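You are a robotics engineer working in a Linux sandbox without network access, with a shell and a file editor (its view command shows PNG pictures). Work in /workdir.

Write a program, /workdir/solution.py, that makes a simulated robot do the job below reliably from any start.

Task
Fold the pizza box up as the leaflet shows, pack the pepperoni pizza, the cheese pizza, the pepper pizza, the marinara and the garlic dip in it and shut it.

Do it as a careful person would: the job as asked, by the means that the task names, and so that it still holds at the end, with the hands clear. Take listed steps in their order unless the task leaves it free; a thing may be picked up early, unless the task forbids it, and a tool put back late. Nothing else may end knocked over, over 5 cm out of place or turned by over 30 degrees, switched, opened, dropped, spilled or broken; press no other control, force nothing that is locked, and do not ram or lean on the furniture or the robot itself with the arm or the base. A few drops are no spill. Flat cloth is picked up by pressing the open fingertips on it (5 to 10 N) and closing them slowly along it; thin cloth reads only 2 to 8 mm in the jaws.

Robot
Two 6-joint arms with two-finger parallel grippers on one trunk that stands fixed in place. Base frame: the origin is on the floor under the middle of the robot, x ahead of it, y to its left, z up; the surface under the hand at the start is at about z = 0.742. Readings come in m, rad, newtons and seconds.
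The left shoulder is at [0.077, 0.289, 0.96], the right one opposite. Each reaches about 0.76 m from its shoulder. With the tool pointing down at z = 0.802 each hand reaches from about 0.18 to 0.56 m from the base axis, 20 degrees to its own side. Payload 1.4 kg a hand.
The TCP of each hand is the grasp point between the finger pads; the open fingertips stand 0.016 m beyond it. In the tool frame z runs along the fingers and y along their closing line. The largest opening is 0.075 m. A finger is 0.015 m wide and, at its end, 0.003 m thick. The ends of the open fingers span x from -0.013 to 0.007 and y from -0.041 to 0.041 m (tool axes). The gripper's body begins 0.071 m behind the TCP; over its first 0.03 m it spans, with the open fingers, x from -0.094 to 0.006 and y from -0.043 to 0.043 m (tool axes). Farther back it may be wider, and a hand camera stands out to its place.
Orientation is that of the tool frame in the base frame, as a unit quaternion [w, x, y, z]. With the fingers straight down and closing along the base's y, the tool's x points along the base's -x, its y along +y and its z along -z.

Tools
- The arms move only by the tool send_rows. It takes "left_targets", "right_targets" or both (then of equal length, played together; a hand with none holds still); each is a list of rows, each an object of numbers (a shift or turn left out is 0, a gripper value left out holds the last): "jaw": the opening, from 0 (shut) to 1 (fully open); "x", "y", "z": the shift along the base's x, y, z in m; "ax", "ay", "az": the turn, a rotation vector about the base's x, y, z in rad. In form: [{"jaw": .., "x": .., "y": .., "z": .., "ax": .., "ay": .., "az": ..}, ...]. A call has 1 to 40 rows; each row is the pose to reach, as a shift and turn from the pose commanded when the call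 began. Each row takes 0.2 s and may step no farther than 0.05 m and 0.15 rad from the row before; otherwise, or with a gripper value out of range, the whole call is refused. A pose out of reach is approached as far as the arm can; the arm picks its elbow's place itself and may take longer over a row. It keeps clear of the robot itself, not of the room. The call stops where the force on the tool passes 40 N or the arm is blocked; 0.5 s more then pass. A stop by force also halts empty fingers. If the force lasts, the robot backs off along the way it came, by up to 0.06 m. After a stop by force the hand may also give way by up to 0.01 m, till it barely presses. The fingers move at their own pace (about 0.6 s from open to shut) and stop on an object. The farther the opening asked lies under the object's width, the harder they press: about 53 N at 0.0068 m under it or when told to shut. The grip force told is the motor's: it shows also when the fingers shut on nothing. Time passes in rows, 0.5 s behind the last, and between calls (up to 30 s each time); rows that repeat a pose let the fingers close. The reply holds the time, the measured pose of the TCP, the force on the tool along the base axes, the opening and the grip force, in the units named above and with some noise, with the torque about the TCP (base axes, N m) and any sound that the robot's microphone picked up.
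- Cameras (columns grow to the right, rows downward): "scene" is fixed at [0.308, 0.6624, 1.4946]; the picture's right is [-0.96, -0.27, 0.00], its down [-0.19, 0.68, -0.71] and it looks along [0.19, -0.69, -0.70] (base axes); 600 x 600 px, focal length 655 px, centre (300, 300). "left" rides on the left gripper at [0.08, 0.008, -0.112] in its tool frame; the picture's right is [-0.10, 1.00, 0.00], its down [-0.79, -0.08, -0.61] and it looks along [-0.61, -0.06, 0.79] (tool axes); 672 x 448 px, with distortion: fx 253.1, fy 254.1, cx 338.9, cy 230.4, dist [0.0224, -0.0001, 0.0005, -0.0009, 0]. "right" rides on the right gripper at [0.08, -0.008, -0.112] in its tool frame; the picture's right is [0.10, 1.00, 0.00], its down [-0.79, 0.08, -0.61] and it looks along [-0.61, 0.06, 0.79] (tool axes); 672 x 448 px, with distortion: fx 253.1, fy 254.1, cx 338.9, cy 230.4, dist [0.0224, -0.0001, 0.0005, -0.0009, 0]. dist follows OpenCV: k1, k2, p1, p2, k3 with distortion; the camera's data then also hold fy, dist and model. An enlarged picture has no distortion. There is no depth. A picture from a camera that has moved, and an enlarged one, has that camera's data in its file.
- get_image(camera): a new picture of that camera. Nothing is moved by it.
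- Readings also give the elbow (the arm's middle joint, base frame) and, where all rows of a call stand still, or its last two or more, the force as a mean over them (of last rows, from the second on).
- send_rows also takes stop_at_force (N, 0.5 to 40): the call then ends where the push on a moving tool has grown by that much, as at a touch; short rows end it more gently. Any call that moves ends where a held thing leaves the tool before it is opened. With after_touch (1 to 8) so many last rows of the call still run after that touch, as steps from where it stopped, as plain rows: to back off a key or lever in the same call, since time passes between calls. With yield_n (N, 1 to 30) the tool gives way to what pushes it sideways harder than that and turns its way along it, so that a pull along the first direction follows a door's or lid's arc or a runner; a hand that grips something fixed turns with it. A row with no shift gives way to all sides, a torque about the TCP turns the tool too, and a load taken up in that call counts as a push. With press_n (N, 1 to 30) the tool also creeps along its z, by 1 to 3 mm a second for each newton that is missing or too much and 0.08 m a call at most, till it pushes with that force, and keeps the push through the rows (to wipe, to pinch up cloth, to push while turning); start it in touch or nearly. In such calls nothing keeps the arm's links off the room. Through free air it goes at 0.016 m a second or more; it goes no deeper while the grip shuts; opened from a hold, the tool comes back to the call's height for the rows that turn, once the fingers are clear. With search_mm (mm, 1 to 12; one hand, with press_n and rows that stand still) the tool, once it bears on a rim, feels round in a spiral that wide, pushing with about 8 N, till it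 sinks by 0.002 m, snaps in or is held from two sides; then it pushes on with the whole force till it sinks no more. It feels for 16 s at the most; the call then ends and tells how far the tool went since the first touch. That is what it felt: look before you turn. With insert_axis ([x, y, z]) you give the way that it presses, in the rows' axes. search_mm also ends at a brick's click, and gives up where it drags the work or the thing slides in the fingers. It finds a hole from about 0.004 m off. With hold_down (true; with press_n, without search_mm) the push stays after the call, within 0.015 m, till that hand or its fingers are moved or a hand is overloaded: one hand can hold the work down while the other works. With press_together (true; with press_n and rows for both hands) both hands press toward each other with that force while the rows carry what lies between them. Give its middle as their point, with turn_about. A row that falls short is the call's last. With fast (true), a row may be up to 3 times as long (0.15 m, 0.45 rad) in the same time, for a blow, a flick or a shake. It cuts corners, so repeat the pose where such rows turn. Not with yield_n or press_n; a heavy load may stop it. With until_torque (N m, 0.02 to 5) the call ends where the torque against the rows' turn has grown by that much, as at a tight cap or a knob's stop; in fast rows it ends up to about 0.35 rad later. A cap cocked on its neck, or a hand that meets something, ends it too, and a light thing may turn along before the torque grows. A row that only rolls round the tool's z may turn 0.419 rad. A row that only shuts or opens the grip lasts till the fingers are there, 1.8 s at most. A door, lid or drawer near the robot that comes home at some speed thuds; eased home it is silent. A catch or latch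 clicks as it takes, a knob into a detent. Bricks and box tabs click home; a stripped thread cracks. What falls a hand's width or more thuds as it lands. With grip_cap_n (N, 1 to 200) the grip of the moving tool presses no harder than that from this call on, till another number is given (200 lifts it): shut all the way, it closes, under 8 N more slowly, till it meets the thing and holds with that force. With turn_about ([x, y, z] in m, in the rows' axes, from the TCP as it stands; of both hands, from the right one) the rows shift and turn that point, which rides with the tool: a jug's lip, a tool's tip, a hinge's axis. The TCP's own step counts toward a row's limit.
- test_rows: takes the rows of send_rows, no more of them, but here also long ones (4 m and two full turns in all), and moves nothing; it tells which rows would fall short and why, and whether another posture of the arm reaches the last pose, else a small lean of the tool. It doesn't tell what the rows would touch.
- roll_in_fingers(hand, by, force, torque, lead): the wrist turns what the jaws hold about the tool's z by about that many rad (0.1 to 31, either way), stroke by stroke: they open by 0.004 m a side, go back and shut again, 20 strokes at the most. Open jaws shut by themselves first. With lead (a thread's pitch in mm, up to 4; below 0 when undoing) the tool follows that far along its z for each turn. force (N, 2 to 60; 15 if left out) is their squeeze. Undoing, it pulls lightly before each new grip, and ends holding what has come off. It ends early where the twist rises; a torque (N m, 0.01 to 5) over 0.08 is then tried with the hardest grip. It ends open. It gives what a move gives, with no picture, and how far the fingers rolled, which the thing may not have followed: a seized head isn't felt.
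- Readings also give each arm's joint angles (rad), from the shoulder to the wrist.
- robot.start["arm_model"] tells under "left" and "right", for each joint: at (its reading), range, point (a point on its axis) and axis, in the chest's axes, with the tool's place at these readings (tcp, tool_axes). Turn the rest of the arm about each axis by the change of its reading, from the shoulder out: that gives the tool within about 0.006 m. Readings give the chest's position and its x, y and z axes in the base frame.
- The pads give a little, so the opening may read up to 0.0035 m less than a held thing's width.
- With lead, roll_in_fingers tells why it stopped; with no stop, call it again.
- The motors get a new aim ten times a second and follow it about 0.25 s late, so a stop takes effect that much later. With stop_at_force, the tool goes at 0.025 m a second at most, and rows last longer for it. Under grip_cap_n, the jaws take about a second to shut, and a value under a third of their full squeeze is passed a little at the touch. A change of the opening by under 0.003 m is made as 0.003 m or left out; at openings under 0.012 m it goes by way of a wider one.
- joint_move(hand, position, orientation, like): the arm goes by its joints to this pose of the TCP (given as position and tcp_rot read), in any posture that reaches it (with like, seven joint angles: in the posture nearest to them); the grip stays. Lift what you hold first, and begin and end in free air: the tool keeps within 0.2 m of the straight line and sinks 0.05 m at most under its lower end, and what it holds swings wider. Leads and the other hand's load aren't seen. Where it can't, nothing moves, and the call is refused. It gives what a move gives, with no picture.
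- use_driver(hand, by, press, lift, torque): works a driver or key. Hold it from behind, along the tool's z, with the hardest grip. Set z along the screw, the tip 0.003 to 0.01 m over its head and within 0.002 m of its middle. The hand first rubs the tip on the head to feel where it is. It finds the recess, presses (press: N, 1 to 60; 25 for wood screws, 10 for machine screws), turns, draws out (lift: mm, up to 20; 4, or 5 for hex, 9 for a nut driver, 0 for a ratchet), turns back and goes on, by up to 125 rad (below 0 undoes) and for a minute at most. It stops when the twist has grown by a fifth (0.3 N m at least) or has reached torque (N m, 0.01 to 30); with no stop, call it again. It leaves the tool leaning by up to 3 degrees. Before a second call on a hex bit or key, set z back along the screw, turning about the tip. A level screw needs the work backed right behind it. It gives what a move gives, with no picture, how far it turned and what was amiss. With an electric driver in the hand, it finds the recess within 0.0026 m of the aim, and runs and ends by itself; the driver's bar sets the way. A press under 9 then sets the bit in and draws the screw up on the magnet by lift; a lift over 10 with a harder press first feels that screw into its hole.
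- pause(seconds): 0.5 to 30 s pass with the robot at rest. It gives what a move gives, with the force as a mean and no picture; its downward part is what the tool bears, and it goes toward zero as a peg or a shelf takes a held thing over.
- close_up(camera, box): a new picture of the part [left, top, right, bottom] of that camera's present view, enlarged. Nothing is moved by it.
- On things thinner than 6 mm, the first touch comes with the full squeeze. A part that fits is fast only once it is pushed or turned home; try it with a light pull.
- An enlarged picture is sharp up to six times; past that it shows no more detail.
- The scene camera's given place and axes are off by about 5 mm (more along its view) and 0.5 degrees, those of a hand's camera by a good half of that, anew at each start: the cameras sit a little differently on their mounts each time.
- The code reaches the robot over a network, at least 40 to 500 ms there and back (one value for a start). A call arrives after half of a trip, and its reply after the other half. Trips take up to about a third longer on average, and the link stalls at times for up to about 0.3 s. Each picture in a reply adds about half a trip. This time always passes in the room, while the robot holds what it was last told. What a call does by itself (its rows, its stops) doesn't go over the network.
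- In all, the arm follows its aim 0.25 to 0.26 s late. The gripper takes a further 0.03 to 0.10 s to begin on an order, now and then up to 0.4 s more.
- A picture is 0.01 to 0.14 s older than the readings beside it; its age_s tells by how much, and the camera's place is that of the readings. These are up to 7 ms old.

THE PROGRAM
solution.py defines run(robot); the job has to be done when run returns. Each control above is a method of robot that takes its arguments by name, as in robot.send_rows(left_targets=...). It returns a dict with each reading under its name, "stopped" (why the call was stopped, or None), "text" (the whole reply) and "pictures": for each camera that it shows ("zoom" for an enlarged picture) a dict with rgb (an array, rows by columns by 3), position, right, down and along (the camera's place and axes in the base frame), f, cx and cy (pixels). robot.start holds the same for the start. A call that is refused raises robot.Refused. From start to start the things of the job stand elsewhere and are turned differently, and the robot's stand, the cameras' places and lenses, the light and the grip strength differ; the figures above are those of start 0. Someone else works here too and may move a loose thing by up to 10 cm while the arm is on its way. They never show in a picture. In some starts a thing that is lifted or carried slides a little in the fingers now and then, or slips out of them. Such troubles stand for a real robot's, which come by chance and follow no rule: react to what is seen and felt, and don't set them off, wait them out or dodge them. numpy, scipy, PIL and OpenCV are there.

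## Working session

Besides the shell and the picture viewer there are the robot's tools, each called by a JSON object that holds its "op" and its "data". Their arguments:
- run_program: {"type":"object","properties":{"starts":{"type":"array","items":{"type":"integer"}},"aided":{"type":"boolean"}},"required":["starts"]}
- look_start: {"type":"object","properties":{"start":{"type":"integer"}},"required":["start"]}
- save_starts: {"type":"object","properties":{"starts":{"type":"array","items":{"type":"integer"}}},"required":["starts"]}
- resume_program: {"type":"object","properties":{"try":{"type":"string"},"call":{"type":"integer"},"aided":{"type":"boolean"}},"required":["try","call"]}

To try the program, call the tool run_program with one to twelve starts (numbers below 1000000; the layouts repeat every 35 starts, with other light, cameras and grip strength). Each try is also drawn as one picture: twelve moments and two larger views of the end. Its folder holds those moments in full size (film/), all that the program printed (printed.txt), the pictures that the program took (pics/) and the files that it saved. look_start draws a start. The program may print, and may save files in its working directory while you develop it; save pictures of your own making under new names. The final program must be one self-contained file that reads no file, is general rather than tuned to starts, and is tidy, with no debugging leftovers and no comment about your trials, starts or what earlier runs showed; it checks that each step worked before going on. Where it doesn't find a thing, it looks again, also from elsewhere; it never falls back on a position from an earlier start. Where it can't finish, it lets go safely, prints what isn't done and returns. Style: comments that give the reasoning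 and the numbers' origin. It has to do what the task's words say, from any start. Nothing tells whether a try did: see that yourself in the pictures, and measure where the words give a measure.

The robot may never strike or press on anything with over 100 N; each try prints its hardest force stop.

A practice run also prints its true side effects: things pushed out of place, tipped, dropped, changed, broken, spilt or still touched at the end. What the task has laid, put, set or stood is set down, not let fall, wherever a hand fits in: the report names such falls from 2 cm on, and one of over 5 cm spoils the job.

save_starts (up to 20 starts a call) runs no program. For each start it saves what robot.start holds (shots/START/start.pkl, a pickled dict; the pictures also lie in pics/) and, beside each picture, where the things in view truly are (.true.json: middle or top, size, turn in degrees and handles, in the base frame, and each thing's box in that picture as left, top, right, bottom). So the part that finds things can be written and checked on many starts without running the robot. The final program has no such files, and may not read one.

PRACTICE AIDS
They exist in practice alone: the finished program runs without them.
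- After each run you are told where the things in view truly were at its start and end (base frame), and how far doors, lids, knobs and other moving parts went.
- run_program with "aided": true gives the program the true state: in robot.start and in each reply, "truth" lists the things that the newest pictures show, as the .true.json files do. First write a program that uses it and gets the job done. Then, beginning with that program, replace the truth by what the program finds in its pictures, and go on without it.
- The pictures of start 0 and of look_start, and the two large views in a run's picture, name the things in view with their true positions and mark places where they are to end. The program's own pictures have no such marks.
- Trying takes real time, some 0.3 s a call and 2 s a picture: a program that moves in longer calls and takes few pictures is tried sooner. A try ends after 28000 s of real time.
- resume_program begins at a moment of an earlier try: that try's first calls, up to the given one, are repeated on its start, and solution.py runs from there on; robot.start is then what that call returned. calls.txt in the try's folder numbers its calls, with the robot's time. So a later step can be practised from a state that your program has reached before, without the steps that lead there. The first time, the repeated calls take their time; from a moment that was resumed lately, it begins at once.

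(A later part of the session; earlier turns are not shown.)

```bash
cd /workdir && ls && wc -l src/*.py && cat exp.py
```

```text
dry
exp.py
exp0.py
exp_lid.py
last
lib0.py
m.pkl
mk
pics
runs
shots
solution.py
src
start0
tools
v
   79 src/01_geom.py
  121 src/02_box.py
   60 src/03_arm.py
   82 src/04_solids.py
   75 src/05_view.py
  328 src/06_belief.py
   56 src/07_find.py
  420 src/08_motion.py
  158 src/09_fold.py
  199 src/10_front.py
   63 src/11_lid.py
   87 src/dev.py
 1728 total
@guarded
def run(robot):
    cell=begin(robot,'/workdir/m.pkl');b=cell.belief
    b.locked={"front","top","inner","left","right","left front ear","right front ear"}
    for side in HANDS: fold_flap(cell,side+' flap',155,(0,-20,20,-40,40),{})
    mark(cell,'wings')
    fold_flap(cell,'lip',155,(0,-25,25,-50,50),{});mark(cell,'lip')
    slide_box(cell,340);tip_box(cell,'back',60,30);mark(cell,'tipped')
    raise_lid(cell);mark(cell,'raised')
    shut_lid(cell)
```

View /workdir/v/m.png

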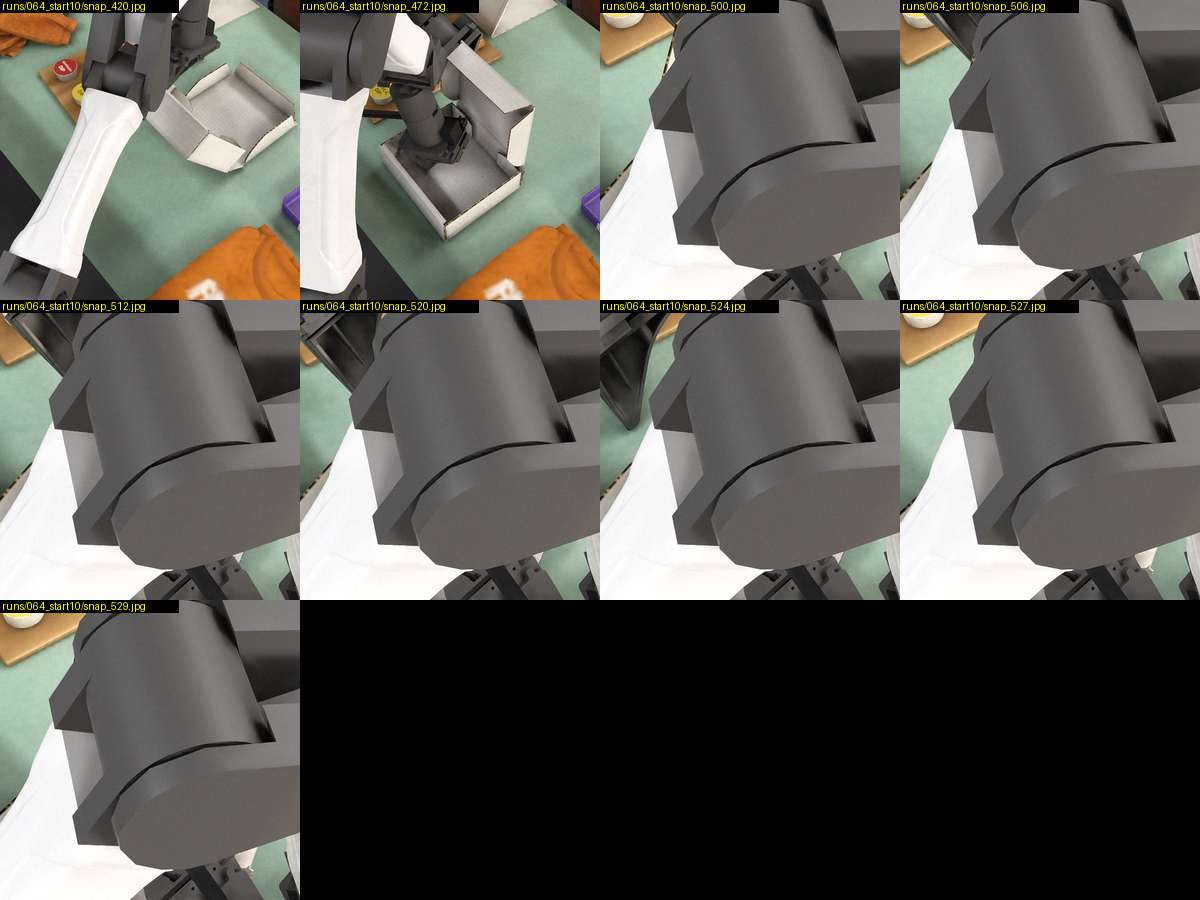

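```bash
cd /workdir
cat src/01_geom.py src/02_box.py src/03_arm.py src/04_solids.py
```

```text
import itertools
import re
from collections import namedtuple
from functools import partial

import cv2
import numpy as np
from scipy.ndimage import map_coordinates
from scipy.spatial import ConvexHull, cKDTree
from scipy.spatial.transform import Rotation

# Lengths are in millimetres and angles in degrees throughout, except for joint angles and
# rotation vectors (rad). Poses are 4 x 4 matrices. Only the calls to the robot use metres.

HANDS = ("left", "right")


def turn(vector):
    return Rotation.from_rotvec(vector).as_matrix()


def rotvec(matrix):
    return Rotation.from_matrix(matrix).as_rotvec()


def rx(degrees):
    return turn([np.radians(degrees), 0, 0])


def ry(degrees):
    return turn([0, np.radians(degrees), 0])


def rz(degrees):
    return turn([0, 0, np.radians(degrees)])


def sin(degrees):
    return np.sin(np.radians(degrees))


def cos(degrees):
    return np.cos(np.radians(degrees))


def unit(vector):
    vector = np.asarray(vector, float)
    return vector / np.maximum(np.linalg.norm(vector, axis=-1, keepdims=True), 1e-9)


def pose(position=(0, 0, 0), rotation=np.eye(3)):
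    matrix = np.eye(4)
    matrix[:3, :3], matrix[:3, 3] = rotation, position
    return matrix


def inverse(matrix):
    return pose(-matrix[:3, 3] @ matrix[:3, :3], matrix[:3, :3].T)


def apply(matrix, points):
    return np.asarray(points, float) @ matrix[:3, :3].T + matrix[:3, 3]


def about(point, vector):
    """The turn by a rotation vector about an axis through a point."""
    rotation = turn(vector)
    return pose(point - rotation @ point, rotation)


def between(first, last, share):
    swing = rotvec(last[:3, :3] @ first[:3, :3].T)
    return pose(first[:3, 3] + share * (last[:3, 3] - first[:3, 3]), turn(share * swing) @ first[:3, :3])


def read_pose(reading, hand):
    w, x, y, z = reading[hand + "_tcp_rot"]
    return pose(1000 * np.array(reading[hand + "_position"]), Rotation.from_quat([x, y, z, w]).as_matrix())


# ---------------------------------------------------------------------------------------------
# The box. Its frame lies in the middle of the base, half way through the card, with x toward
# the lid and y to the left. The outlines are those of the flat blank, measured from above.
# ---------------------------------------------------------------------------------------------

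CARD = 3.0
HALF_X, HALF_Y = 76.5, 91.5    # the creases round the base
WALL = 49.5                    # from a wall's crease to its upper edge
EAR_X = 73.5                   # the ears' creases


def mirrored(half):
    return half + [(x, -y) for x, y in reversed(half)]


def blank_panels():
    """name: (parent, a point of the crease, the crease's axis, convex outline)."""
    panels = {
        "base": (None, (0, 0), (0, 0), mirrored([(76.5, 91.5), (-76.5, 91.5)])),
        "front": ("base", (-76.5, 0), (0, 1), mirrored([(-76.5, 93.2), (-125.8, 93.2)])),
        "top": ("front", (-125.8, 0), (0, 1), mirrored([(-125.8, 89), (-132.5, 89)])),
        "inner": ("top", (-132.5, 0), (0, 1), mirrored([(-132.5, 89), (-179.3, 86)])),
        "back": ("base", (76.5, 0), (0, -1), mirrored([(126, 92), (76.5, 92)])),
        "lid": ("back", (126, 0), (0, -1), mirrored([(270, 88), (126, 88)])),
        "lip": ("lid", (270, 0), (0, -1), mirrored([(313, 70.5), (270, 83.3)])),
    }
    for side, s in (("left", 1), ("right", -1)):
        ear = [(73.5, 95.3), (132, 95.3), (132, 129.2), (112, 139.2), (73.5, 139.2)]
        flap = [(134, 88), (136, 96.5), (141, 104), (149.5, 111.7), (163, 120.6), (179, 128.7),
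                (248.5, 128.7), (265.5, 88)]
        panels[side] = ("base", (0, s * 91.5), (s, 0),
                        [(75, s * 91.5), (75, s * 141.2), (-75, s * 141.2), (-75, s * 91.5)])
        panels[side + " back ear"] = (side, (73.5, 0), (0, -1), [(x, s * y) for x, y in ear])
        panels[side + " front ear"] = (side, (-73.5, 0), (0, 1), [(-x, s * y) for x, y in ear])
        panels[side + " flap"] = ("lid", (0, s * 86.7), (s, 0), [(x, s * y) for x, y in flap])
    return panels


PANELS = blank_panels()
CREASES = [name for name in PANELS if name != "base"]


def panel_poses(angles):
    """For each panel, the motion that takes it from the flat blank to the folded box."""
    poses = {"base": np.eye(4)}
    for name in CREASES:
        parent, point, axis, _ = PANELS[name]
        poses[name] = poses[parent] @ about(np.r_[point, 0.0], np.radians(angles[name]) * np.r_[axis, 0.0])
    return poses


def sides_of(outline):
    """Start, end and outward normal of each side of a convex outline."""
    start = np.array(outline, float)
    end = np.roll(start, -1, 0)
    normal = unit((end - start)[:, ::-1] * [1, -1])
    normal *= np.sign(np.sum(normal * (start - start.mean(0)), 1))[:, None]
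    return start, end, normal


PANEL_SIDES = {name: sides_of(panel[3]) for name, panel in PANELS.items()}


def outside(name, points):
    """How far points of the blank's plane lie outside a panel (below 0 inside it)."""
    start, _, normal = PANEL_SIDES[name]
    return (points[..., :2] @ normal.T - np.sum(start * normal, 1)).max(-1)


def blank_edges(spacing=4.0):
    """Points along the blank's edges: their panel, place, outward normal, and whether they lie on a crease.

    Creases count as edges round the two panels that end up on top of the box.
    """
    found = []
    for number, name in enumerate(PANELS):
        sides = list(zip(*PANEL_SIDES[name]))
        for s in (1, -1) * (name == "base"):    # the slots for the tabs
            start, end, normal = sides_of([(-72, s * 32), (-67.3, s * 32), (-67.3, s * 69), (-72, s * 69)])
            sides += zip(start, end, -normal)
        for start, end, normal in sides:
            count = max(1, int(np.linalg.norm(end - start) / spacing))
            for share in (np.arange(count) + 0.5) / count:
                point = start + share * (end - start)
                creased = any(outside(other, point + 0.5 * normal) < 0 for other in PANELS if other != name)
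                if name == "inner" and normal[0] < -0.9 and 33 < abs(point[1]) < 68:
                    point = point + 3 * normal    # the tabs
                if not creased or name in ("top", "lid"):
                    found.append((number, np.r_[point + creased * (normal * (1, 0)), 0], np.r_[normal, 0], creased))
    return [np.array(column) for column in zip(*found)]


EDGE_PANEL, EDGE_POINT, EDGE_NORMAL, EDGE_CREASED = blank_edges()


def carries(crease, panel):
    return panel is not None and (panel == crease or carries(crease, PANELS[panel][0]))


CARRIES = np.array([[carries(crease, panel) for panel in PANELS] for crease in PANELS])

def carried_edges(*creases):
    """Which edge points move with any of these creases."""
    return CARRIES[[list(PANELS).index(name) for name in creases]].any(0)[EDGE_PANEL]


def crease_frame(name, along=0.0):
    """A frame of the flat blank on a crease, by its panel's middle: x along it, y into the panel."""
    _, point, axis, outline = PANELS[name]
    x = np.r_[axis, 0.0]
    ends = np.array(outline) @ axis
    return pose(np.r_[point, 0] + x * (along + (ends.min() + ends.max()) / 2), np.c_[x, np.cross((0, 0, 1), x), (0, 0, 1)])


def width_of(name):
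    """From a panel's crease to its far edge."""
    outline = np.array(PANELS[name][3])
    return apply(inverse(crease_frame(name)), np.c_[outline, np.zeros(len(outline))])[:, 1].max()


# ---------------------------------------------------------------------------------------------
# The arms: a turning base, three parallel hinges, and two wrist joints whose axes meet.
# ---------------------------------------------------------------------------------------------

TIP = np.array([1.0, 0.0, 16.0])    # the middle of the fingertips' ends, in the tool frame


class Chain:
    """One arm's kinematics, from the robot's own description."""

    def __init__(self, start, hand):
        model = start["arm_model"][hand]
        real = [i for i, axis in enumerate(model["axis"]) if any(axis)]
        chest = pose(1000 * np.array(start["chest position"]), np.array(start["chest axes"]).T)
        self.limits = np.array(model["range"])[real]
        self.points = apply(chest, 1000 * np.array(model["point"])[real])
        self.axes = unit(np.array(model["axis"])[real] @ chest[:3, :3].T)
        self.tool = chest @ pose(1000 * np.array(model["tcp"]), turn(rotvec(np.array(model["tool_axes"]).T)))
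        # With all joints at zero the arm stands straight up and its axes lie along the base's.
        self.tool, self.points, axes = self.forward(-np.array(model["at"])[real])
        self.axes, self.tool[:3, :3] = axes.round(), self.tool[:3, :3].round()
        self.wrist = apply(inverse(self.tool), [self.points[5, 0], self.points[0, 1], self.points[5, 2]])

    def forward(self, joints):
        """The tool's pose, and a point and the direction of each joint's axis."""
        moved, points, axes = np.eye(4), [], []
        for point, axis, rotation in zip(self.points, self.axes, turn(self.axes * joints[:, None])):
            points.append(apply(moved, point))
            axes.append(moved[:3, :3] @ axis)
            moved = moved @ pose(point - rotation @ point, rotation)
        return moved @ self.tool, np.array(points), np.array(axes)

    def solve(self, tool):
        """Joint angles for a tool pose, elbow up. Beyond its reach the elbow comes out bent backward."""
        wrist = apply(tool, self.wrist) - self.points[0]
        bearing = np.arctan2(wrist[1], wrist[0])
        rotation = turn([0, 0, -bearing]) @ tool[:3, :3] @ self.tool[:3, :3].T
        pointing = rotation @ self.tool[:3, 2]
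        pitch = np.arctan2(pointing[0], pointing[2]) % (2 * np.pi)
        swing = np.arccos(np.clip(pointing @ self.tool[:3, 2], -1, 1))
        rest = turn(-swing * self.axes[4]) @ turn([0, -pitch, 0]) @ rotation
        # In the arm's plane, as complex numbers: the real part is up, the imaginary part outward.
        places = (self.points - self.points[0]) @ [1j, 0, 1]
        upper, fore = places[2] - places[1], places[3] - places[2]
        goal = wrist[2] + 1j * np.hypot(*wrist[:2]) - (places[5] - places[3]) * np.exp(1j * pitch) - places[1]
        stretch = (abs(goal) ** 2 - abs(upper) ** 2 - abs(fore) ** 2) / (2 * abs(upper * fore))
        elbow = (np.arccos(max(stretch, -1)) if stretch < 1 else -np.arccosh(stretch)) - np.angle(fore / upper)
        shoulder = np.angle(goal / (upper + fore * np.exp(1j * elbow)))
        return np.array([bearing * self.axes[0, 2], shoulder, elbow, pitch - shoulder - elbow, swing,
                         np.arctan2(rest[0, 2], rest[0, 0])])

    def within(self, joints):
        low, high = self.limits.T + [[0.01], [-0.01]]
        low[2] = np.radians(20)
        return np.clip(joints, low, high)

    def room(self, joints):
        """Degrees left before a joint's end, or half the mm left before the elbow is straight (at 14 degrees)."""
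        bend = joints[2] - np.radians(14)
        return min(np.degrees(min((joints - self.limits[:, 0]).min(), (self.limits[:, 1] - joints).min())), 32 * bend * abs(bend))

# ---------------------------------------------------------------------------------------------
# Convex solids, to tell what a camera can see and what a hand would meet.
# ---------------------------------------------------------------------------------------------

def solid(corners):
    """The planes (n, d) of the corners' hull: n . x + d < 0 inside."""
    return np.unique(ConvexHull(corners).equations.round(5), axis=0)


def lofted(*layers):
    """Corners in the tool frame, from layers (height over the fingertips, x from, to, y from, to)."""
    return np.array([(x, y, TIP[2] - h) for h, x0, x1, y0, y1 in layers for x in (x0, x1) for y in (y0, y1)])


# The gripper as measured in pictures from the side. A finger is a triangular plate: its edge on
# the camera's side is straight, the other slants at 45 degrees.
FINGER_PARTS = [lofted((0, -4.5, 6.5, 0, 2.2), (28, -32, 7, 0, 6.8)),
                lofted((28, -32, 7, 0, 6.8), (55, -62, 7, 1, 18.5)),
                lofted((55, -62, 7, 1, 18.5), (66, -94, 7, 2, 23.5), (83, -94, 7, 2, 23.5))]
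HAND_PARTS = [lofted((77, -94, 7, -43, 43), (105, -94, 7, -43, 43)),
              lofted((105, -72, -16, -28, 28), (210, -72, -16, -28, 28)),
              lofted((133, -16, 75, -12, 12), (143, -16, 75, -12, 12)),
              lofted((123, 72, 100, -20, 20), (153, 72, 100, -20, 20))]
FINGER_SOLIDS = {s: [solid(part * [1, s, 1]) for part in FINGER_PARTS] for s in (1, -1)}
HAND_SOLIDS = [solid(part) for part in HAND_PARTS]
PANEL_SOLIDS = [solid([(x, y, z) for x, y in panel[3] for z in (-CARD / 2, CARD / 2)]) for panel in PANELS.values()]


def wireframe(parts, spacing=14):
    """Points along the edges of eight-cornered parts."""
    return np.unique(np.vstack([np.linspace(part[i], part[i | bit], 2 + int(np.linalg.norm(part[i] - part[i | bit]) / spacing))
                                for part in parts for i in range(8) for bit in (1, 2, 4)]).round(2), axis=0)


FINGER_POINTS, HAND_POINTS = wireframe(FINGER_PARTS), wireframe(HAND_PARTS, 25)


def hand_points(gap):
    finger = FINGER_POINTS + (0, gap / 2, 0)
    return np.r_[finger, finger * (1, -1, 1), HAND_POINTS]


def block(low, high):
    return np.c_[np.r_[np.eye(3), -np.eye(3)], np.r_[-np.asarray(high, float), low]]


def hand_solids(tool, gap, with_camera=True):
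    """(pose, planes) of a gripper's parts."""
    parts = [(tool @ pose((0, s * gap / 2, 0)), planes) for s in (1, -1) for planes in FINGER_SOLIDS[s]]
    return parts + [(tool, planes) for planes in HAND_SOLIDS[:4 if with_camera else 2]]


def link_solids(points, axes):
    """(pose, planes) of square beams round an arm's links and its wrist motor."""
    wrist = points[5] + axes[5] * ((points[4] - points[5]) @ axes[5])
    parts = []
    for first, last, across in ((points[1], points[2], axes[1]), (points[2], points[3], axes[1]),
                                (points[3], wrist, axes[1]), (wrist, wrist + 60 * unit(points[4] - wrist), axes[1])):
        along = unit(last - first)
        frame = pose(first, np.c_[along, across, np.cross(along, across)])
        parts.append((frame, block((-40, -42, -42), (np.linalg.norm(last - first) + 40, 42, 42))))
    return parts


def hides(frame, planes, eye, points, margin):
    """Which of the lines from the eye to the points pass through a solid grown by a margin."""
    normals = planes[:, :3] @ frame[:3, :3].T
    gap = (eye - frame[:3, 3]) @ normals.T + planes[:, 3] - margin
    rate = (points - eye) @ normals.T
    crossing = -gap / np.where(np.abs(rate) < 1e-9, 1e-9, rate)
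    enter = np.where(rate <= -1e-9, crossing, 0).max(1, initial=0)
    leave = np.where(rate > -1e-9, crossing, 1).min(1, initial=1)
    return enter < leave

def distance_to(solids):
    """A function that tells how near any of its points comes to any of the (pose, planes)."""
    planes = np.vstack([planes @ inverse(frame) for frame, planes in solids])
    firsts = np.cumsum([0] + [len(planes) for _, planes in solids[:-1]])
    return lambda points: np.maximum.reduceat(points @ planes[:, :3].T + planes[:, 3], firsts, axis=1).min()
```

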